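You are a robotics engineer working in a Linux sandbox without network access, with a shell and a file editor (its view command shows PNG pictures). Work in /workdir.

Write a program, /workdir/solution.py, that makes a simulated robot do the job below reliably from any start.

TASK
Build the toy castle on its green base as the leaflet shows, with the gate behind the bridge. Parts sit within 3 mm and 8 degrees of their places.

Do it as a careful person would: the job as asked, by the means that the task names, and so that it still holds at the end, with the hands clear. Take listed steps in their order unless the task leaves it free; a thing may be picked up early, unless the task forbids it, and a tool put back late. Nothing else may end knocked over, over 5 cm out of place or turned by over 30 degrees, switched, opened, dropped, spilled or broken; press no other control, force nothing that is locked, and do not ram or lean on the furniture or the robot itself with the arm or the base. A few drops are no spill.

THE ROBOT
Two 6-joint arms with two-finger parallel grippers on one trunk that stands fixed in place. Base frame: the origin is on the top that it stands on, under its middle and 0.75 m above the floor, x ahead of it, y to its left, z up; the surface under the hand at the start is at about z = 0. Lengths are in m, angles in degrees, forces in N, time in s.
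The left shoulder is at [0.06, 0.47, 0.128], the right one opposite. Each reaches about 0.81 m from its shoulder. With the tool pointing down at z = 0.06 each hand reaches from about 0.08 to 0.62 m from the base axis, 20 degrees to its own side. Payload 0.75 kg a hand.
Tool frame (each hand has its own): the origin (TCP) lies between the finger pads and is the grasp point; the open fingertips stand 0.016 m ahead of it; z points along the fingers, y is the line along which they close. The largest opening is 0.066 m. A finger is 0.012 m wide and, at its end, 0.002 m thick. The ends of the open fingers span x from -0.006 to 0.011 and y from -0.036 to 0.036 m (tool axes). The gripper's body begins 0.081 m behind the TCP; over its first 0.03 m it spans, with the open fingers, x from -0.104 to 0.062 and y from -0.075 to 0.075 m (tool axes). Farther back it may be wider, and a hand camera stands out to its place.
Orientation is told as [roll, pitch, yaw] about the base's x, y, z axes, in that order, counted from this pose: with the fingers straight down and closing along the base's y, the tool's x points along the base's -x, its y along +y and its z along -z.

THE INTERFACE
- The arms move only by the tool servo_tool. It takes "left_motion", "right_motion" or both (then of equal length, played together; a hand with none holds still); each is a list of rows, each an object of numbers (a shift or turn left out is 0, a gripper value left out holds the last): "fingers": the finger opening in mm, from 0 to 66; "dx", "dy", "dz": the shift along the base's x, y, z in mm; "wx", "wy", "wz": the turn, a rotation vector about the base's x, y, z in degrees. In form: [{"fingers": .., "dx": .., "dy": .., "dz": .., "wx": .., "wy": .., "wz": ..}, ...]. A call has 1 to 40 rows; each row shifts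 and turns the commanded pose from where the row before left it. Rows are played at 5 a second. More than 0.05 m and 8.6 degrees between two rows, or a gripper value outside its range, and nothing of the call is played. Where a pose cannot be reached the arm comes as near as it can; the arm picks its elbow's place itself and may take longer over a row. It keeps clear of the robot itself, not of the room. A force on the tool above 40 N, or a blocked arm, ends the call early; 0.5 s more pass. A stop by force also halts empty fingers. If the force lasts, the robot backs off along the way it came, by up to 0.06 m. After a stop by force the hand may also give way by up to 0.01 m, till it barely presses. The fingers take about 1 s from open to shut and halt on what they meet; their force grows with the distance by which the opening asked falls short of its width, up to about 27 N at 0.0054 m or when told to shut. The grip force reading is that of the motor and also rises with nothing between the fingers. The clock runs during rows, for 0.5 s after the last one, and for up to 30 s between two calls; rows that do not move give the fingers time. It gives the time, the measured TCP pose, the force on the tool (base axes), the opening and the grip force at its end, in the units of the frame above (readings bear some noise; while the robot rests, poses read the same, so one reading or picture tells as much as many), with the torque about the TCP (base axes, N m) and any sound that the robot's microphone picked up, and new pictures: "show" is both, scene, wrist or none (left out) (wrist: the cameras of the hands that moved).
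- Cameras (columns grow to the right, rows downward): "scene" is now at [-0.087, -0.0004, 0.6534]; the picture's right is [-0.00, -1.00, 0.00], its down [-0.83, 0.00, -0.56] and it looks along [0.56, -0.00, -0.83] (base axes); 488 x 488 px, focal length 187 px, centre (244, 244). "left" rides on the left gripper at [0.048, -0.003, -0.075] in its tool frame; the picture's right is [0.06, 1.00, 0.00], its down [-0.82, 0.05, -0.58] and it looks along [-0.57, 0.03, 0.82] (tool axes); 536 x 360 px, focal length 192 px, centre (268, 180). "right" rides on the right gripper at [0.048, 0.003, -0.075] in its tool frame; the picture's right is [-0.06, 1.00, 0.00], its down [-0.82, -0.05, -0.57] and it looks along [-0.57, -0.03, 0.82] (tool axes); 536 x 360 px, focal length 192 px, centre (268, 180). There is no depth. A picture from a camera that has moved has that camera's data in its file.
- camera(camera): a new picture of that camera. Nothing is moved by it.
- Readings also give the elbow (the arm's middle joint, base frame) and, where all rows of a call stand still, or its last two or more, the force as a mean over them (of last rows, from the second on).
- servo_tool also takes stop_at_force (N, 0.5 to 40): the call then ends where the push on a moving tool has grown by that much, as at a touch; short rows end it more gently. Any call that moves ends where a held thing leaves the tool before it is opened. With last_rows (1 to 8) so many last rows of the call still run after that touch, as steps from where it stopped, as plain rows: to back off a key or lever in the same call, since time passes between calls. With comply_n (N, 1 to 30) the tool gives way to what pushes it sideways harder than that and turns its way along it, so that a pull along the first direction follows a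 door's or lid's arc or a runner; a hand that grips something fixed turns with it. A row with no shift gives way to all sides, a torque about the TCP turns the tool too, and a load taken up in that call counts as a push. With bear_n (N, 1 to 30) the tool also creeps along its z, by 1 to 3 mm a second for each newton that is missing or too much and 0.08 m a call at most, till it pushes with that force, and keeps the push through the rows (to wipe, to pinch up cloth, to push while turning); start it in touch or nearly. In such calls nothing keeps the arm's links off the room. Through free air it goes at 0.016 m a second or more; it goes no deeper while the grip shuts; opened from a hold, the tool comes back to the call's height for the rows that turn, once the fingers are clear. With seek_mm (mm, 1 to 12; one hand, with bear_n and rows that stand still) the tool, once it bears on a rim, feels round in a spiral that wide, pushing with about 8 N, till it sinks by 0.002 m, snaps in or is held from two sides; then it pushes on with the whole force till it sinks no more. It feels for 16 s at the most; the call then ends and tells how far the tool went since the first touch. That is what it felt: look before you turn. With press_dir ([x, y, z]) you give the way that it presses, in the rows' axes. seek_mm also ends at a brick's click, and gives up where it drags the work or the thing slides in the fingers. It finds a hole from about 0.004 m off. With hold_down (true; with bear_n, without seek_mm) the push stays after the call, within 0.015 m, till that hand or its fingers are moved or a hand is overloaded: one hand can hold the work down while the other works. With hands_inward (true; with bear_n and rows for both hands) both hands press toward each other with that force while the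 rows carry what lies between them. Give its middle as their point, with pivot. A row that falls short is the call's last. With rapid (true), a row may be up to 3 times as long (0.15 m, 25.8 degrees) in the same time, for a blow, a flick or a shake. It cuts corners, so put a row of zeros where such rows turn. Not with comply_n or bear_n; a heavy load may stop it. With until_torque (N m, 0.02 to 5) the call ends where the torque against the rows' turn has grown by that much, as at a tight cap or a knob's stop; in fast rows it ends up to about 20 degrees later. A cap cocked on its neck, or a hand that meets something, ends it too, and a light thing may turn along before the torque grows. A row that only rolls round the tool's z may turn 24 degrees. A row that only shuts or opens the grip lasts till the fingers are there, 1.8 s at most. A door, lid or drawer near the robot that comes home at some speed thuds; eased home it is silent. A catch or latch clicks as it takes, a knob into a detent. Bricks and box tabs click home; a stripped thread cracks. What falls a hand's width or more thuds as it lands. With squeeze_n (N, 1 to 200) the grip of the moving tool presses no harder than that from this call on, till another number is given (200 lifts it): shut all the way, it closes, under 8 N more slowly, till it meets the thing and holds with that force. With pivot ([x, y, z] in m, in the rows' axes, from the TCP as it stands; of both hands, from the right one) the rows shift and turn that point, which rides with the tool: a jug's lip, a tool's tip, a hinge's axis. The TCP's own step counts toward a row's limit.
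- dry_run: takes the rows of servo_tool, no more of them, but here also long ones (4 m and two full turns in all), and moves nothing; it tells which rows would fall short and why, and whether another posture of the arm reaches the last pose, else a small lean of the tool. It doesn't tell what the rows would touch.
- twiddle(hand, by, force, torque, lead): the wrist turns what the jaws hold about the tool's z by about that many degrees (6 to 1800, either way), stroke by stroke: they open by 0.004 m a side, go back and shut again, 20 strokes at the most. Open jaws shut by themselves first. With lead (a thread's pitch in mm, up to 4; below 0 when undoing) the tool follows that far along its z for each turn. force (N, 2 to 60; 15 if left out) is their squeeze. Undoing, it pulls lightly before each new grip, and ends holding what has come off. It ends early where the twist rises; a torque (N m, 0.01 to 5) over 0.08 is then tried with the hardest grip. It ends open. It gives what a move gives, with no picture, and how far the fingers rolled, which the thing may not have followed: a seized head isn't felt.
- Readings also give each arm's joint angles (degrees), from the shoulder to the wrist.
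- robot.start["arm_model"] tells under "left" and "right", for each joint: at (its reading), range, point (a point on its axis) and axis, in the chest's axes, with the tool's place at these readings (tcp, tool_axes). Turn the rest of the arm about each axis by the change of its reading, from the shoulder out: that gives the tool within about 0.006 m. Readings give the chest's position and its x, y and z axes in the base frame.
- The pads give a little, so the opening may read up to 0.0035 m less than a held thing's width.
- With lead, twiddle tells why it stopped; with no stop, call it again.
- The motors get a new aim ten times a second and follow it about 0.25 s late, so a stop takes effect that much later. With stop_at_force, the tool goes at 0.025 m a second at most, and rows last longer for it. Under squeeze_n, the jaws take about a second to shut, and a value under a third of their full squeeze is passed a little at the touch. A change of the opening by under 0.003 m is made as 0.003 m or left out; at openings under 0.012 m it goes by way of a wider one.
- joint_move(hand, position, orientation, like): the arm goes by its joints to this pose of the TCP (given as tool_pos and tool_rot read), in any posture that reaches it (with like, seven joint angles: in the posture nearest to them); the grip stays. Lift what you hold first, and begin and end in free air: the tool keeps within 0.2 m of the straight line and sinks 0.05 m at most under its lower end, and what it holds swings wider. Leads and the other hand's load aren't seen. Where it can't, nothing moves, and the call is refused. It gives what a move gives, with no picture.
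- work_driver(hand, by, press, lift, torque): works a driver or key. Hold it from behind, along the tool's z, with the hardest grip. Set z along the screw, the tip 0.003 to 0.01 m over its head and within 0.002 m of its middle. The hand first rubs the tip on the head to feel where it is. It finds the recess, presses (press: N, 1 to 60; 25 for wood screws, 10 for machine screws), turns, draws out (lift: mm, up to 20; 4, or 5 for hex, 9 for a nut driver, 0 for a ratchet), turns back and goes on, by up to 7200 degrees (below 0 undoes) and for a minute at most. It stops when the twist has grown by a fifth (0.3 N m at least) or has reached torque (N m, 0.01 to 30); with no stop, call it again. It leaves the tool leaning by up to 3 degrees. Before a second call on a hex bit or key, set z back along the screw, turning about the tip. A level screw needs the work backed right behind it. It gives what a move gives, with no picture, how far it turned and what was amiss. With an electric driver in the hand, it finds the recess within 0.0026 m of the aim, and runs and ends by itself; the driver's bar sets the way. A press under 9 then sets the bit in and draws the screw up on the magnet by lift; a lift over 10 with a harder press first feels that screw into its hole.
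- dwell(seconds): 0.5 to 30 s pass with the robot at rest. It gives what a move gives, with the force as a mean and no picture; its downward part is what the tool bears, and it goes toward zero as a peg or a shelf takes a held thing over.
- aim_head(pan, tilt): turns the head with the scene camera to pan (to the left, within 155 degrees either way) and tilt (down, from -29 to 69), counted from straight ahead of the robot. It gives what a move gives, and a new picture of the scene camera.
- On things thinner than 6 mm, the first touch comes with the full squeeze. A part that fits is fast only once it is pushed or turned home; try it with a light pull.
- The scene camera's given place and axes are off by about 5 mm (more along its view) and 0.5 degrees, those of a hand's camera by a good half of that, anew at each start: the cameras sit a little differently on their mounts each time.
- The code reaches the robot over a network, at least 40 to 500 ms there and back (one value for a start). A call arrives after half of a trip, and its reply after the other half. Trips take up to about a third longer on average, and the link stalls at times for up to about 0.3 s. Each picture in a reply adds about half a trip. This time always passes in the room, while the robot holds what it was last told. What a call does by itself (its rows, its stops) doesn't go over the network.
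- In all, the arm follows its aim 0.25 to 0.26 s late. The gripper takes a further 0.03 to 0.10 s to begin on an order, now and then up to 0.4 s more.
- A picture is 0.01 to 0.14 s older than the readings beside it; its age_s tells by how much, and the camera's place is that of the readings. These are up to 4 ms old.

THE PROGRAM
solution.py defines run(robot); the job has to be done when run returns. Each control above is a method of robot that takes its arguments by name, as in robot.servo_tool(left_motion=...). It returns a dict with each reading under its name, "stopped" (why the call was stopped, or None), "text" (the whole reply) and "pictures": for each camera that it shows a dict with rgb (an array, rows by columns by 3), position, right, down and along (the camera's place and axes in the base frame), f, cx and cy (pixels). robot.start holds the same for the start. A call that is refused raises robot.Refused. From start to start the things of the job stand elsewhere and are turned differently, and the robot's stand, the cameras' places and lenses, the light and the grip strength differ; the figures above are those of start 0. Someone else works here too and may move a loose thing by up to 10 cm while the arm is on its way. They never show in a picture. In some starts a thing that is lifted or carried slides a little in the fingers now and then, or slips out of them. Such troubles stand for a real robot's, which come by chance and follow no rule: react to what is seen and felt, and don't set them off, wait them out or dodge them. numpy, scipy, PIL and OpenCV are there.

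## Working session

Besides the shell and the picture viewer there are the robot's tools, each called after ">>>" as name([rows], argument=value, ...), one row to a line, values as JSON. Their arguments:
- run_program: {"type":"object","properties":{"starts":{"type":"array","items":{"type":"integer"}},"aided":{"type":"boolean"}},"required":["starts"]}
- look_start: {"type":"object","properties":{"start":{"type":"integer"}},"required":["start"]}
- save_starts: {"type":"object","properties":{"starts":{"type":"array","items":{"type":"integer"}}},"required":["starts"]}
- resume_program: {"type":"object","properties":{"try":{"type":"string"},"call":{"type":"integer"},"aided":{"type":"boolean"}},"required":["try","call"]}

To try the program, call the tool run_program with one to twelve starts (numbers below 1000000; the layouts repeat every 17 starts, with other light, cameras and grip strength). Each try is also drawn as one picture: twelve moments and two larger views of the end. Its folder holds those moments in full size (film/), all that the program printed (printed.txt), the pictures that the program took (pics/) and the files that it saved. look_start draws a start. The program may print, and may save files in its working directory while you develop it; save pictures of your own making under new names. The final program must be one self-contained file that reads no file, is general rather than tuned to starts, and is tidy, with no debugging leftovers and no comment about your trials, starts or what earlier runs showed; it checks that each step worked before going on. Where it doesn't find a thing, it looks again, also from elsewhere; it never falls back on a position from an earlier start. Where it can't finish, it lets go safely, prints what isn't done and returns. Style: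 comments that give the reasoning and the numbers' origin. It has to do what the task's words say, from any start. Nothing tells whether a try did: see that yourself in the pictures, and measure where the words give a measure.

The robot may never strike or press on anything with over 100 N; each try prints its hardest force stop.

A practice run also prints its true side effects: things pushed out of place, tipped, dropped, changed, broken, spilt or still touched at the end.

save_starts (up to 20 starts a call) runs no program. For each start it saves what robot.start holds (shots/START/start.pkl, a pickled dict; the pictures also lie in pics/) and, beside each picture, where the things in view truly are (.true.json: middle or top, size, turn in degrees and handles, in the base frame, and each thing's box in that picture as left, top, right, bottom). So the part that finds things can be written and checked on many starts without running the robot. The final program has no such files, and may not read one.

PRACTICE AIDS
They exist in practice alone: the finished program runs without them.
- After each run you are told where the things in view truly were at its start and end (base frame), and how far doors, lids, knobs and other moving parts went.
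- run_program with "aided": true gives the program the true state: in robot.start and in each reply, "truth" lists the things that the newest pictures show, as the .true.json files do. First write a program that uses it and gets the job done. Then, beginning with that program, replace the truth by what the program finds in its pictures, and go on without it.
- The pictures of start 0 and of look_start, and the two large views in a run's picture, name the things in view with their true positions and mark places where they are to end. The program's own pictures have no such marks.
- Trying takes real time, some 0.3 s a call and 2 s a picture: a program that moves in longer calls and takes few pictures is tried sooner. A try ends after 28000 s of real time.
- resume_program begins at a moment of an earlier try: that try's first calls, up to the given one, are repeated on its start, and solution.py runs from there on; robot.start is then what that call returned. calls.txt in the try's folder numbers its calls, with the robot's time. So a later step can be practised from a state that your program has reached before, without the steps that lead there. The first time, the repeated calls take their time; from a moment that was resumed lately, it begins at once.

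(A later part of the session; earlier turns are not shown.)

```bash
cd /workdir && awk '$1>=225 && $1<=246' runs/039_start120/trace.txt | grep -v settle | cut -c1-260; echo; awk '$1>=318 && $1<=360' runs/039_start122/trace.txt | grep -v settle | cut -c1-260; echo;  awk '$1>=800 && $1<=822' runs/039_start122/trace.txt | grep -v settle | cut -c1-260; echo; awk '$1>=262 && $1<=272' runs/039_start123/trace.txt | grep -v settle | cut -c1-300
```

```text
 227  386.5  look right moved [ 0.02  0.12  0.1  -0.01  0.    0.02] base:0.95/929(2.4 -10.7 0.0 | -0.4) towe:0.81/1001 towe:0.79/364 turr:0.85/189 turr:0.80/200 gate:0.88/351(3.3 -10.3 -0.0 | 0.0) towe:0.71/395
 227  386.5   refit gate 1 0.9143754540569805
 227  386.5   sits gate [ 1.85  1.37 -1.23 -0.08 -0.38  0.4 ] (3.8 -10.0 -1.3 | -0.0) (2.4 -10.7 0.0 | -0.4)
 230  388.5 MOVE battlement lean 0>0 start pitch [ 7.5  -0.01] w 11.8 right direct cost 0.5 from [ 154.95 -281.9    -0.01] to [357.11 -47.2   12.04] pitch [ 7.5 -0. ] grip cost 0
 234  396.4  look right moved [-1.59 -2.44 -1.04 -0.01  0.09 -0.22] base:0.83/123(2.6 -10.7 0.0 | -0.6) batt:0.85/408 brid:0.87/237 roof:0.73/588
 236  398.7  look right moved [-0.4   0.18 -0.42  0.04  0.04 -0.04] base:0.73/118(2.7 -10.5 0.0 | -0.4) batt:0.83/476 brid:0.83/96 roof:0.75/656
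 236  398.7   tint 0.8244734700520834 miss 1.8633212300341697 opening 44.0
 238  401.2  look right moved [-0.29  0.24 -0.31  0.09  0.11 -0.03] batt:0.86/706 roof:0.65/335
 238  401.2   tint 0.7014618428548177 miss 1.708502875230485 opening 44.0
 239  403.3  grasp error [0.07 0.69 0.66 0.1  0.   0.15] (-2.2 -10.9 -0.0 | -1.0)
 240  406.4  closed 11.0 11.8 19.0
 244  414.7  look right moved [ 0.05  0.74  0.64 -0.1  -0.48 -0.15] base:0.94/697(2.0 -11.2 0.0 | -0.4) towe:0.21/236 turr:0.74/270 turr:0.86/325 gate:0.69/348 brid:0.94/444 towe:0.81/763 batt*:0.78/533(1.8 -11.3 -0.7 | -0.7)
 244  414.7  look right moved [ 0.3   0.73  0.55 -0.11 -0.33 -0.13] base:0.95/705(1.6 -11.3 0.0 | -0.6) turr:0.74/270 turr:0.86/344 gate:0.75/358 brid:0.94/447 towe:0.82/760 batt*:0.78/541(1.9 -11.2 -0.8 | -0.7)
 244  414.7 TROUBLE the tower is not where it was 

 321  598.2  look left moved [ 0.18 -1.04 -1.37 -0.14 -0.14  0.18] brid:0.83/96 batt:0.81/682 roof:0.70/252
 321  598.2   tint 0.7984785970052083 miss 2.2667795724324136 opening 44.1
 322  600.5  grasp error [-0.35 -0.18 -1.23 -0.11  0.01  0.03] (4.8 2.5 -0.0 | 0.1)
 323  603.0  closed 11.0 11.8 17.9
 327  610.2  look left moved [ 0.78  0.31  0.02 -0.13 -0.03  0.11] base:0.95/541(5.9 3.8 0.0 | 0.5) keep:0.85/246 gate:0.94/244 towe:0.85/1030 flag:0.91/232 towe:0.55/82 roof:0.66/388 roof:0.70/229 batt:0.86/310 batt*:0.90/504(6.3 4.3 -0.4 | 0.0)
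 327  610.2  hover error [ -2.65  -1.2  -19.82  -1.32  -0.47   0.2 ]
 329  613.2  look left moved [ 0.2   0.08  0.17 -0.03  0.02 -0.03] base:0.95/523(5.9 3.9 0.0 | 0.6) keep:0.82/235 gate:0.87/299 towe:0.88/1107 flag:0.87/261 roof:0.61/368 roof:0.73/233 batt:0.88/266 batt*:0.89/520(6.2 4.2 0.2 | 0.5)
 329  613.2  hover error [-0.62 -0.02  0.61  0.07 -0.   -0.02]
 329  613.2  entry error [-0.62 -0.02  0.61  0.07 -0.   -0.02] aside [0. 0. 0.]
 330  616.1  down to 54.8 left [-1.51 -0.48 -4.31  0.38  0.43  0.07]
 331  616.1   SLID battlement [-2.34  1.1   0.36  0.98  2.38 -0.13]
 331  616.1  look left moved [-0.26  0.17 -0.22 -0.02 -0.02 -0.01] base:0.96/514(5.9 4.0 0.0 | 0.7) keep:0.89/211 gate:0.84/313 towe:0.79/87 towe:0.87/1082 flag:0.90/251 roof:0.60/361 roof:0.69/231 batt:0.86/252 batt*:0.82/506(4.9 4.3 1.9 | 0.2)
 331  616.1  is at 54.8 [-0.69  1.15  5.11  0.6   1.9  -0.29]
 332  619.0  down to 54.8 left [-1.25  0.64 -3.61  0.37  0.27  0.  ]
 333  619.0   SLID battlement [-1.86  1.12  0.06  1.82  2.58 -0.19]
 333  619.0  look left moved [ 0.22  0.14  0.03 -0.02  0.01 -0.01] base:0.94/527(5.9 4.0 0.0 | 0.7) keep:0.79/176 gate:0.87/295 towe:0.83/1010 flag:0.91/242 roof:0.63/355 roof:0.71/228 batt:0.84/286 batt*:0.84/503(4.2 5.2 2.2 | 0.4)
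 333  619.0  is at 54.8 [-0.35  0.08  4.38  1.49  2.37 -0.08]
 335  621.8  look left moved [-0.01 -0.01 -0.11  0.02  0.    0.02] base:0.95/527(5.9 4.0 0.0 | 0.6) keep:0.73/176 gate:0.91/192 towe:0.88/978 flag:0.91/249 towe:0.58/82 roof:0.58/349 roof:0.65/230 batt:0.84/281 batt*:0.82/505(5.4 3.8 -0.1 | 0.7)
 335  621.8  hover error [ 0.14  0.16 -6.16 -0.32 -0.28 -0.32]
 337  624.3  look left moved [-0.08  0.09  0.31 -0.03 -0.01 -0.02] base:0.95/541(5.9 4.0 0.0 | 0.7) keep:0.67/155 gate:0.88/208 towe:0.88/962 flag:0.93/254 towe:0.70/104 roof:0.62/336 roof:0.74/224 batt:0.79/313 batt*:0.80/524(6.5 4.1 0.2 | 0.4)
 337  624.3  hover error [ 0.01  0.95 -0.42 -0.01 -0.06 -0.01]
 337  624.3  entry error [ 0.01  0.95 -0.42 -0.01 -0.06 -0.01] aside [ 0.52 -0.34  0.  ]
 338  627.2  down to 54.8 left [-0.97  0.23 -4.09  0.42  0.44  0.18]
 339  627.2   SLID battlement [-1.83  1.15  0.22  1.58  2.39 -0.09]
 339  627.2  look left moved [ 0.05 -0.32 -0.18  0.02  0.02 -0.01] base:0.94/636(5.9 4.0 0.0 | 0.7) keep:0.78/129 gate:0.90/233 towe:0.88/952 flag:0.86/248 towe:0.63/75 roof:0.58/339 roof:0.72/221 batt:0.84/295 batt*:0.81/504(5.0 5.0 2.4 | 0.1)
 339  627.2  is at 54.8 [-0.56 -0.16  4.64  1.16  2.02 -0.36]
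 340  630.3  down to 54.8 left [-1.59  0.58 -2.95  0.46  0.11  0.07]
 341  630.3   SLID battlement [-1.98  1.63  0.07  2.57  3.62  0.41]
 341  630.3  look left moved [-0.24  0.32  0.16 -0.01  0.01  0.01] base:0.93/603(5.8 4.0 0.0 | 0.7) keep:0.65/101 gate:0.91/252 towe:0.86/924 flag:0.91/252 towe:0.60/88 brid:0.91/79 roof:0.57/331 roof:0.72/226 batt:0.85/346 batt*:0.87/493(4.4 5.6 3.5 | 0.9)
 341  630.3  is at 54.8 [-0.03  0.45  3.68  2.09  3.53  0.51]
 343  633.1  look left moved [ 0.26 -0.04 -0.1  -0.02 -0.01  0.02] base:0.96/490(5.9 4.0 0.0 | 0.7) keep:0.68/123 gate:0.80/144 towe:0.90/930 flag:0.88/256 towe:0.70/117 brid:0.84/99 roof:0.60/334 roof:0.73/230 batt:0.78/305 batt*:0.88/489(5.0 6.1 4.0 | 1.6)
 343  633.1  hover error [ 1.57 -1.98 -7.24 -2.4  -3.98 -1.19]
 343  633.1 TROUBLE the battlement has slid too far in the fingers 
 346  636.5  look left moved [-0.    0.03  0.03  0.    0.02 -0.  ] base:0.94/491(5.9 4.0 0.0 | 0.7) keep:0.63/142 gate:0.82/147 towe:0.89/924 flag:0.88/262 towe:0.67/106 brid:0.86/98 roof:0.62/333 roof:0.73/231 batt:0.84/299 batt*:0.90/486(4.4 5.7 3.9 | 0.7)
 350  646.4   SLID battlement [-3.86 -0.37 -0.64  0.45  0.98 -0.75]
 350  646.4  look left moved [ 0.74 -0.83 -0.54 -0.09 -0.03  0.09] base:0.86/354(5.9 3.9 0.0 | 0.7) batt*:0.65/515(3.8 1.9 4.7 | 0.1)
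 350  646.4  hover error [  4.25   0.06 -14.75  -0.4   -0.46   0.94]
 352  648.9  look left moved [-0.    0.11  0.26  0.05  0.02 -0.11] base:0.82/467(5.9 3.9 0.0 | 0.7) batt*:0.63/505(4.3 2.1 4.6 | 0.1)
 352  648.9  hover error [ 0.67 -1.14 -0.58 -0.39  0.83 -0.13]
 353  651.2  entry error [-0.52  0.32 -0.5  -0.03  0.5  -0.03] aside [0. 0. 0.]
 354  653.1  down to 0 left [ 0.88  1.11 -2.71  0.37 -0.12 -0.24]
 355  653.1  look left moved [-0.04  0.7  -0.57 -0.27 -0.01  0.17] base:0.87/500(5.9 3.9 0.0 | 0.7) batt*:0.67/461(4.3 3.0 2.5 | 0.4)
 355  653.1  is at 0 [-0.73  1.02  2.54  0.3  -1.5   0.44]
 358  657.7  look left moved [ 0.36  0.37  0.91  0.1  -0.12  0.06] base:0.95/569(5.8 2.3 0.0 | 0.7) towe:0.91/482 turr:0.96/104 batt:0.89/446(4.6 3.8 -0.0 | 0.1)

 801 1461.1  look right moved [0. 0. 0. 0. 0. 0.] roof*:0.83/797(-6.4 12.3 14.3 | 1.8)
 801 1461.1  hover error [ 0.75 -0.46  0.64  0.14 -0.23  0.27]
 802 1463.4  entry error [ 0.32 -0.44 -0.71 -0.27 -0.14  0.13] aside [0. 0. 0.]
 803 1465.2  down to 0 left [ 0.83  0.59 -0.06 -0.05 -0.15  0.19]
 804 1465.2  look right moved [0. 0. 0. 0. 0. 0.] roof*:0.83/796(-7.0 12.3 14.6 | 2.4)
 804 1465.2  is at 0 [-1.4  -0.5   0.65  0.27  0.17  0.21]
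 807 1469.8  look right moved [ 0.14 -0.23 -0.24  0.01 -0.02 -0.03] roof:0.63/651(-7.7 12.7 0.0 | 0.1)
 810 1472.5 MOVE roof lean 0>0 start pitch [22.5  -0.01] w 45 right direct cost 0.2 from [ 268.32 -240.33    0.01] to [279.26 -57.62 118.94] pitch [22.44  0.03] grip cost 0
 816 1488.0  look right moved [ 1.07 -1.88  0.24  0.18  0.02  0.28] base:0.79/265(5.8 4.2 0.0 | 0.5) towe:0.74/108 roof:0.35/491
 816 1488.0  look right moved [ 0.91 -1.9   0.34  0.17  0.05  0.27] base:0.79/260(5.7 4.2 0.0 | 0.5) towe:0.75/108
 816 1488.0   recheck roof [ 268.32 -240.33    0.01] 0.35 -> 0.83 tint 0.91 [ 13.47 -11.9   -0.01   0.02   0.02  -0.26]
 816 1488.0   tint 0.9080305989583334 miss 15.903468777010465 opening 66.10000000000001
 817 1491.0 TROUBLE things are not where they were, near the roof 

 263  410.0  look right moved [ 0.38  2.5   0.44 -0.22 -0.1  -0.16] base:0.93/694(-10.2 2.3 -0.0 | 0.1) gate:0.92/367 towe:0.81/855 turr:0.81/127 roof:0.84/195 brid:0.82/355 towe:0.75/95 batt*:0.84/657(-9.0 1.8 -0.3 | -0.0)
 263  410.0  hover error [ -0.59  -2.19 -25.93   0.61  -0.18  -0.1 ]
 265  412.3  look right moved [ 0.09  0.54  0.23  0.01 -0.04 -0.02] base:0.93/674(-10.2 2.4 -0.0 | 0.1) gate:0.91/499 towe:0.84/1053 roof:0.92/163 brid:0.85/435 towe:0.58/111 batt*:0.79/629(-9.0 2.3 -0.5 | 0.1)
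 265  412.3  hover error [ 0.36 -0.7   0.3  -0.03  0.06 -0.12]
 265  412.3  entry error [ 0.36 -0.7   0.3  -0.03  0.06 -0.12] aside [0. 0. 0.]
 266  414.6  down to 54.8 left [-1.16 -0.81 -3.37 -0.46  0.37  0.32]
 267  414.6   SLID battlement [-2.73 -1.38  0.44 -2.26  4.16 -0.23]
 267  414.6  look right moved [ 0.31  0.01 -0.27  0.01 -0.02 -0.03] base:0.94/650(-10.0 2.5 -0.0 | 0.1) gate:0.92/528 towe:0.83/1072 roof:0.93/146 brid:0.85/466 towe:0.81/81 batt*:0.78/624(-10.8 1.4 3.1 | -0.6)
 267  414.6  is at 54.8 [-1.24 -0.24  3.31 -1.73  3.83 -0.62]
 269  416.8  look right moved [ 0.03 -0.08 -0.01 -0.   -0.02 -0.08] base:0.93/654(-9.8 2.4 0.0 | 0.1) gate:0.90/376 towe:0.83/1068 turr:0.83/164 turr:0.23/81 roof:0.96/120 brid:0.86/438 batt*:0.80/662(-9.9 2.4 -0.3 | -0.1)
 269  416.8  look right moved [-0.05 -0.08 -0.01 -0.01 -0.02 -0.05] base:0.93/654(-9.9 2.4 0.0 | 0.1) gate:0.90/376 towe:0.83/1068 turr:0.82/166 roof:0.96/120 brid:0.86/438 batt*:0.80/662(-9.9 2.4 -0.3 | -0.1)
 269  416.8   recheck turret [350.15 332.19   0.  ] 0.23 -> 0.00 tint 0.06 [0. 0. 0. 0. 0. 0.]
 269  416.8   FORGET turret [350.15 332.19   0.  ]
 269  416.8  hover error [ 0.44 -0.82 -7.86 -0.31 -0.5   0.2 ]
 271  418.9  look right moved [-0.08 -0.28 -0.04 -0.1   0.04 -0.01] base:0.95/669(-10.0 2.4 0.0 | 0.1) gate:0.94/420 towe:0.84/1132 turr:0.73/151 roof:0.90/127 brid:0.87/451 batt*:0.80/649(-9.7 2.2 -0.0 | -0.2)
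 271  418.9  hover error [ 0.17  0.3  -1.15 -0.08  0.11  0.4 ]
```

```bash
cd /workdir && ls && cat drop.txt && wc -l src/*
```

```text
build.py
cases
dev
drop.off
drop.txt
ld.py
mont.py
old
pics
runs
shots
show.py
solution.py
src
start0
tab.py
tmp
dict(places=list(np.random.default_rng().permutation(15)[:3]), r=(0,110), z=20, p=0.3, patience=10)
   224 src/a_geom.py
   155 src/b_shapes.py
   334 src/c_vision.py
   252 src/d_search.py
   258 src/e_arm.py
   256 src/f_scene.py
   296 src/g_plan.py
   538 src/h_job.py
   122 src/z_dev.py
  2435 total
```

```bash
cd /workdir && cat src/a_geom.py src/b_shapes.py
```

```text
"""Builds the toy castle on its green base, in the order of the leaflet.

The pegs and slots leave about 1 mm of play, but the arms' readings are off by many times that. So
nothing is done by the readings alone. The program has a model of each part's edges, and fits it to
the hands' pictures: that tells where the parts are, how one sits in the fingers, and what the
readings get wrong. A part is lined up over its place by sight, lowered softly, and looked at once
it is let go. After any trouble the hands are emptied, the castle is checked, what is missing is
searched for, and the work goes on from what is then seen.

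From the top down: poses and shapes, the kit and the robot, fitting and searching in pictures, an
arm, the scene, the planning of grips and ways, and the job itself.
"""
import collections
import contextlib
import copy
import functools
import itertools

import cv2
import numpy as np
from scipy.linalg import block_diag
from scipy.spatial import ConvexHull, cKDTree
from scipy.spatial.transform import Rotation

# ---------------------------------------------------------------------------------------------
# Poses. Lengths are in mm and angles in degrees throughout; a pose is a 4 x 4 matrix.
# ---------------------------------------------------------------------------------------------

UP = np.array([0.0, 0.0, 1.0])


def turn(*rotvec):
    """Rotation matrix of a rotation vector."""
    return cv2.Rodrigues(np.radians(np.array(rotvec, float).reshape(3)))[0]


def rotvec(R):
    return np.degrees(Rotation.from_matrix(R[:3, :3]).as_rotvec())


def pose(p=(0, 0, 0), R=None, yaw=0.0):
    T = np.eye(4)
    T[:3, :3] = turn(0, 0, yaw) if R is None else R
    T[:3, 3] = p
    return T


def as_pose(six):
    return pose(six[:3], turn(six[3:]))


def inverse(T):
    return pose(-T[:3, :3].T @ T[:3, 3], T[:3, :3].T)


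def carry(T, points):
    return np.asarray(points, float) @ T[:3, :3].T + T[:3, 3]


def shifted(T, shift):
    return pose(T[:3, 3] + shift, T[:3, :3])


def nudge(step, pivot):
    """The motion that turns by step[3:] about the pivot and then shifts by step[:3]."""
    R = turn(step[3:])
    return pose(pivot + step[:3] - R @ pivot, R)


def offset(A, B):
    """Shift and turn that lead from pose A to pose B, as six numbers."""
    return np.r_[B[:3, 3] - A[:3, 3], rotvec(B[:3, :3] @ A[:3, :3].T)]


def between(A, B, share):
    return nudge(share * offset(A, B), A[:3, 3]) @ A


def norm(v):
    return float(np.linalg.norm(v))


def unit(v):
    return v / np.maximum(np.linalg.norm(v, axis=-1, keepdims=True), 1e-9)


def yaw_of(T):
    return float(np.degrees(np.arctan2(T[1, 0], T[0, 0])))


def lean_of(T):
    return float(np.degrees(np.arccos(np.clip(T[2, 2], -1, 1))))


def grid(*axes):
    return np.array(list(itertools.product(*axes)), float)


def span(half, step):
    return np.arange(-(half // step), half // step + 1) * step


# ---------------------------------------------------------------------------------------------
# Shapes: unions of convex solids, with points along their edges to look for in the pictures.
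# ---------------------------------------------------------------------------------------------

class Solid:
    """Convex hull of some corners. Edges bent by less than `smooth` only show as its outline."""

    def __init__(self, corners, smooth=0.0):
        self.corners, self.smooth = np.asarray(corners, float), smooth
        planes = []
        for plane in ConvexHull(self.corners).equations:
            if not any(np.allclose(plane, known, atol=1e-5) for known in planes):
                planes.append(plane)
        self.planes = np.array(planes)
        self.middle = (self.corners.min(0) + self.corners.max(0)) / 2
        self.radius = np.linalg.norm(self.corners - self.middle, axis=1).max()

    def distance(self, points):
        """Signed distance, exact in front of a face and a little short near edges."""
        return (points @ self.planes[:, :3].T + self.planes[:, 3]).max(-1)

    def edges(self):
        on = np.abs(self.corners @ self.planes[:, :3].T + self.planes[:, 3]) < 1e-4
        for i, j in itertools.combinations(range(len(self.corners)), 2):
            faces = np.flatnonzero(on[i] & on[j])
            if len(faces) == 2:
                left, right = self.planes[faces, :3]
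                soft = left @ right > np.cos(np.radians(self.smooth))
                yield self.corners[i], self.corners[j], left, right, soft


class Shape:
    """Solids plus painted lines (start, end, normal of the face that bears them)."""

    def __init__(self, solids, lines=(), spacing=2.0):
        self.solids = solids
        lines = np.array(lines, float).reshape(-1, 3, 3)
        self.corners = np.vstack([s.corners for s in solids] or list(lines[:, :2]))
        self.middle = (self.corners.min(0) + self.corners.max(0)) / 2
        self.radius = np.linalg.norm(self.corners - self.middle, axis=1).max()
        edges = [edge for solid in solids for edge in solid.edges()]
        edges += [(a, b, n, n, False) for a, b, n in lines]
        rows = []
        for k, (a, b, left, right, soft) in enumerate(edges):
            count = max(1, round(norm(b - a) / spacing))
            for share in (np.arange(count) + 0.5) / count:
                rows.append([*(a + share * (b - a)), *(b - a) / count, *left, *right, soft, k])
        rows = np.array(rows)
        # Probe a small circle round each point. Where solids meet flush, or the point is buried,
        # there is no edge to see; elsewhere the free probes tell the way out of the material.
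        along = unit(rows[:, 3:6])
        angles = np.radians(np.arange(24) * 15 + 4)[:, None, None]
        circle = np.cos(angles) * rows[:, 6:9] + np.sin(angles) * np.cross(along, rows[:, 6:9])
        free = self.distance(rows[:, :3] + 0.1 * circle) > 0
        painted = (rows[:, 6:9] == rows[:, 9:12]).all(1)
        real = (free.sum(0) > 1) & ((free.sum(0) != 12) | painted)
        rows = rows[real]
        self.points, self.steps = rows[:, :3], rows[:, 3:6]
        self.left, self.right = rows[:, 6:9], rows[:, 9:12]
        self.soft, self.edge = rows[:, 12] > 0, rows[:, 13].astype(int)
        self.out = unit((circle * free[..., None]).sum(0) + 1e-3 * circle[0])[real]
        # A thinner set of points for clearances, and some inside for the colour and the balance.
        skin = np.vstack([self.corners, self.points])
        self.skin = skin[np.unique(skin // 4, axis=0, return_index=True)[1]]
        cloud = np.random.default_rng(0).uniform(self.corners.min(0), self.corners.max(0), (4000, 3))
        self.inside = cloud[self.distance(cloud) < 0]

    def distance(self, points):
        distance = np.full(points.shape[:-1], np.inf)
        for solid in self.solids:
            distance = np.minimum(distance, solid.distance(points))
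        return distance

    def meets(self, eye, rays):
        """At which share of each line from the eye to eye + ray it meets the shape; 1 if it does not."""
        shares, ways = np.ones(len(rays)), unit(rays)
        for solid in self.solids:
            to = solid.middle - eye
            near = np.flatnonzero(to @ to - np.maximum(ways @ to, 0) ** 2 < solid.radius ** 2)
            if near.size:
                rate = rays[near] @ solid.planes[:, :3].T
                rate[rate == 0] = 1e-12
                t = -(solid.planes[:, :3] @ eye + solid.planes[:, 3]) / rate
                enters, leaves = np.where(rate < 0, t, 0).max(1), np.where(rate > 0, t, 1).min(1, initial=1)
                shares[near] = np.minimum(shares[near], np.where(enters < leaves, enters, 1))
        return shares


def rings(levels, sides, at=(0, 0)):
    """Corners of regular polygons given as (z, width); the first corner points along x."""
    angles = np.arange(sides) * 2 * np.pi / sides
    stretch = 1 / np.cos(np.pi / 6) if sides == 6 else 1.0  # hexagons are measured across flats
    return [(at[0] + stretch * width / 2 * np.cos(a), at[1] + stretch * width / 2 * np.sin(a), z)
            for z, width in levels for a in angles]


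def hexagon(*levels, at=(0, 0)):
    return Solid(rings(levels, 6, at))


def cylinder(*levels, at=(0, 0)):
    return Solid(rings(levels, 16, at), 30)


def box(xs, ys, zs):
    return Solid(grid(xs, ys, zs))


def polyline(points, normal):
    return [(a, b, normal) for a, b in zip(points[:-1], points[1:])]
import os, time, pickle  #DEV
np.set_printoptions(precision=2, suppress=True, linewidth=170)  #DEV
DEV = {"call": 0, "time": 0.0, "truth": [], "snapshot": lambda job: None}  #DEV
def trace(*words, level=1):  #DEV
    if os.environ.get("TRACE") is None: print(f"{DEV['call']:4d} {DEV['time']:6.1f}", *words, file=open("trace.txt", "a")) if level < 3 else None  #DEV
    elif level <= int(os.environ["TRACE"]): print(f"{DEV['call']:4d}", *words)  #DEV
def versus(thing):  #DEV
    ts = [T for k, T in DEV["truth"] if k == thing.kind]  #DEV
    if not ts: return ""  #DEV
    T = min(ts, key=lambda T: norm(T[:3, 3] - thing.T[:3, 3]))  #DEV
    m = {"gate": 180, "battlement": 180, "bridge": 180, "keep": 60, "turret": 60, "roof": 60}.get(thing.kind, 360)  #DEV
    return "(%.1f %.1f %.1f | %.1f)" % (*(thing.T[:3, 3] - T[:3, 3]), (yaw_of(thing.T) - yaw_of(T) + m / 2) % m - m / 2)  #DEV
from a_geom import *  #DEV


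# ---------------------------------------------------------------------------------------------
# The kit, measured from close pictures to about 0.3 mm. Each part stands on z = 0 of its frame.
# ---------------------------------------------------------------------------------------------

PLATE, STUD_CIRCLE, PINS = 12.0, 85.0, (-65.0, -95.0)
TOWER_SHOULDER, TURRET_CAP, KEEP_CAP = 61.8, 45.0, 127.9


def polar(radius, angle, z=0.0):
    return turn(0, 0, angle) @ [radius, 0, z]


def loop(points, normal):
    return polyline([*points, points[0]], normal)


def mouth(width, sides=6):
    return loop(rings([(0, width)], sides), -UP)


def windows(radius, half, sill, spring):
    arch = [(half * np.cos(a), spring + half * np.sin(a)) for a in np.radians(np.arange(0, 181, 45))]
    return [line for R in (turn(0, 0, a) for a in range(30, 360, 60))
            for line in loop([R @ [radius, y, z] for y, z in [(half, sill), *arch, (-half, sill)]], R[:, 0])]


def base_shape():
    """x points to the rear stud; sand, moat and path are painted on."""
    plate = [turn(0, 0, a) @ [half, side * (half * np.tan(np.pi / 6) - 4), z]
             for z, half in ((0, 125.6), (PLATE - 0.6, 125.6), (PLATE, 125.0))
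             for a in range(0, 360, 60) for side in (-1, 1)]
    solids = [Solid(plate, 35), hexagon((PLATE, 26.6), (23.9, 26.6), (26.2, 23))]
    solids += [hexagon((PLATE, 44.6), (21.85, 44.6), (24.1, 40.8), at=polar(STUD_CIRCLE, a))
               for a in (0, 120, 240)]
    solids += [cylinder((PLATE, 5.7), (20.5, 5.7), (22, 3.4), at=(x, 0)) for x in PINS]
    lines = loop([polar(STUD_CIRCLE, a, PLATE) for a in (0, 120, 240)], UP)
    lines += [((x, -y, PLATE), (x, y, PLATE), UP) for x, y in ((-61.3, 70), (-94.3, 80))]
    lines += polyline([(x, y, PLATE) for x, y in ((-123, 20.3), (-97.7, 20.3), (-97.7, -20.3), (-123, -20.3))], UP)
    return Shape(solids, lines)


def tower_shape():
    """x points between the two slots, which is toward the castle's middle."""
    solids = [hexagon((0, 52.1), (TOWER_SHOULDER, 52.1)),
              hexagon((TOWER_SHOULDER, 44.75), (67.8, 44.75), (70, 40.9))]
    solids += [Solid([turn(0, 0, a) @ [x, side * y, z] for x in (25.5, 32.8) for y in (6.7, 9.5) for z in (0, 55.3)])
               for a in (-30, 30) for side in (-1, 1)]
    return Shape(solids, mouth(46.8))


def wall_shape(arch):
    thick = (-5.9, 5.9)
    solids = [box((x - 6, x + 6), thick, (50, 58)) for x in (-30.4, -10.15, 10.15, 30.4)]
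    if not arch:
        return Shape(solids + [box((-47, 47), thick, (0, 50))])
    for side in (-1, 1):
        haunch = ((16.5, 23.8), (16.5, 50), (4.3, 50), (4.3, 35.8))
        solids += [box((side * 16.5, side * 47), thick, (0, 50)),
                   Solid([(side * x, y, z) for x, z in haunch for y in thick])]
    return Shape(solids + [box((-4.3, 4.3), thick, (35.8, 50))])


def bridge_shape():
    solids = [box((-28, 28), (-18.3, 18.3), (0, 5.2))]
    solids += [box((-28, 28), (side * 18.3, side * 21.8), (0, 17.3)) for side in (-1, 1)]
    return Shape(solids, [line for x in (-15, 15) for z, normal in ((5.2, UP), (0, -UP))
                          for line in loop(rings([(z, 7.7)], 12, (x, 0)), normal)])


def leaflet_shape():
    """A board that leans back by 30 degrees, with the rules between its panels."""
    R = turn(0, 30, 0)
    rules = [((-208, z), (208, z)) for z in (7, 97, 184, 270)] + [((y, 97), (y, 270)) for y in (-103, 0, 103)]
    return Shape([Solid(grid((0, 1), (-211, 211), (0, 302)) @ R.T)],
                 [(R @ [0, *a], R @ [0, *b], -R[:, 0]) for a, b in rules], 5.0)


# The pennant is so thin that only its outline shows.
POLE = Shape([cylinder((0, 23.2), (3.2, 23.2)), cylinder((3.2, 14.5), (17.9, 14.5)), cylinder((17.9, 4.75), (70, 4.75))])
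PENNANT = Shape([Solid([(x, y, z) for x, z in ((1.5, 48), (1.5, 67.7), (30, 58.2)) for y in (-0.6, 0.6)], 180)])

SHAPES = {
    "leaflet": leaflet_shape(),
    "base": base_shape(),
    "tower": tower_shape(),
    "gate": wall_shape(arch=True),
    "battlement": wall_shape(arch=False),
    "bridge": bridge_shape(),
    "keep": Shape([hexagon((0, 34.2), (118.9, 34.2)), hexagon((118.9, 40.2), (KEEP_CAP, 40.2)),
                   cylinder((KEEP_CAP, 6), (137, 6), (140, 3.4))],
                  windows(17.1, 2.25, 93.4, 108.5) + mouth(28.7)),
    "turret": Shape([hexagon((0, 52.2), (39.9, 52.2)), hexagon((39.9, 56.1), (TURRET_CAP, 56.1)),
                     cylinder((TURRET_CAP, 13.7), (67.8, 13.7), (69, 11.2))],
                    windows(26.1, 3.9, 9.9, 23.2) + mouth(46.8)),
    "flag": Shape(POLE.solids + PENNANT.solids, mouth(7.2, 12), 1.0),
    "roof": Shape([hexagon((0, 70.4), (99, 4))]),
}

# The smallest turn about its own axis that leaves each thing as it was.
REPEAT = {"leaflet": 360, "base": 360, "tower": 360, "gate": 180, "battlement": 180, "bridge": 180,
          "keep": 60, "turret": 60, "flag": 360, "roof": 60}
HOLLOW = ("tower", "turret", "keep", "roof")  # open below, to go over a stud or peg
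FACINGS = {"base": 6, "tower": 6}             # turns that are tried where they look nearly alike

# Colours against the bare table, as logarithms of brightness, red / green and green / blue: the
# middle and the spread. Seen like that, they hardly change with the light or the camera.
TINTS = {"leaflet": ((-0.3, 0, 0), (1, 0.3, 0.3)),
         "base": ((-0.7, -0.6, 0.55), (0.5, 0.25, 0.25)),
         "tower": ((-0.9, -0.06, -0.04), (0.5, 0.06, 0.06)),
         "gate": ((-0.55, 0.12, 0.3), (0.45, 0.08, 0.12)),
         "battlement": ((-0.8, -0.05, -0.04), (0.45, 0.06, 0.06)),
         "bridge": ((-1.3, 0.3, 0.26), (0.6, 0.13, 0.15)),
         "keep": ((-0.3, 0, 0.04), (0.45, 0.05, 0.05)),
         "turret": ((-0.3, 0.02, 0.17), (0.5, 0.06, 0.06)),
         "flag": ((-1.0, 0.85, 0.08), (0.6, 0.4, 0.2)),
         "roof": ((-1.45, 0.31, 0.06), (0.5, 0.12, 0.09))}


# ---------------------------------------------------------------------------------------------
# The robot. The fingers are given shut, in the tool's axes; each moves by half the opening.
# ---------------------------------------------------------------------------------------------

def finger_edges(side):
    """The edges that stand out against the table in the hand's own picture."""
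    ends = [((-1.8, 0.1, 16.3), (-22.1, 5.7, -40)), ((8.1, 0.1, 16.3), (-1.8, 0.1, 16.3)),
            ((8.1, 1.9, 16.3), (16.2, 19.5, -24.4)), ((24.4, 9, -43.1), (24.4, 22, -43.1))]
    return Shape([], [(*np.multiply(pair, [1, side, 1]), (1, 0, 0)) for pair in ends], 1.0)


def finger_shape(side):
    blade = [(x, y, 16.3) for x in (-1.8, 8.1) for y in (0.1, 1.9)]
    blade += [(-25, 6.5, -48), (21, 5, -38), (19, 25, -37), (-24, 26, -48)]
    return Shape([Solid(np.multiply(blade, [1, side, 1])),
                  box((-24, 24.6), (side * 5.6, side * 27), (-43, -56)),
                  box((-20, 19), (side * 6, side * 36), (-56, -81))], spacing=6.0)


FINGER_EDGES = {side: finger_edges(side) for side in (1, -1)}
FINGERS = {side: finger_shape(side) for side in (1, -1)}
TIP = np.array([3.0, 0.0, 15.0])  # the pads lean inward, so they bear at their very ends

# Within its stated bounds the gripper's body is a cross, as the other hand's camera shows: the
# fingers' rail, a camera on either side of it, and the wrist behind.
GRIPPER = Shape([box((-28, 26), (-76, 76), (-73, -112)), box((26, 64), (-17, 17), (-68, -125)),
                 box((-45, -28), (-32, 32), (-76, -112)), box((-106, -28), (-27, 27), (-88, -145)),
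                 box((-48, 48), (-42, 42), (-112, -235))], spacing=6.0)
FOREARM = Shape([box((-38, 38), (-38, 38), (0, -300))], spacing=10.0)

# An arm's foot. Dry runs tell its size: the robot keeps its hands some 3 mm clear of this.
PEDESTAL = Shape([Solid(np.vstack([grid((-x, x), (-y, y), (0, 83)) for x, y in ((106, 50), (59, 97))])),
                  cylinder((83, 126), (150, 126))], spacing=10.0)
CAMERA_POST = Shape([cylinder((0, 108), (25, 108)), cylinder((25, 70), (560, 70))], spacing=10.0)
```

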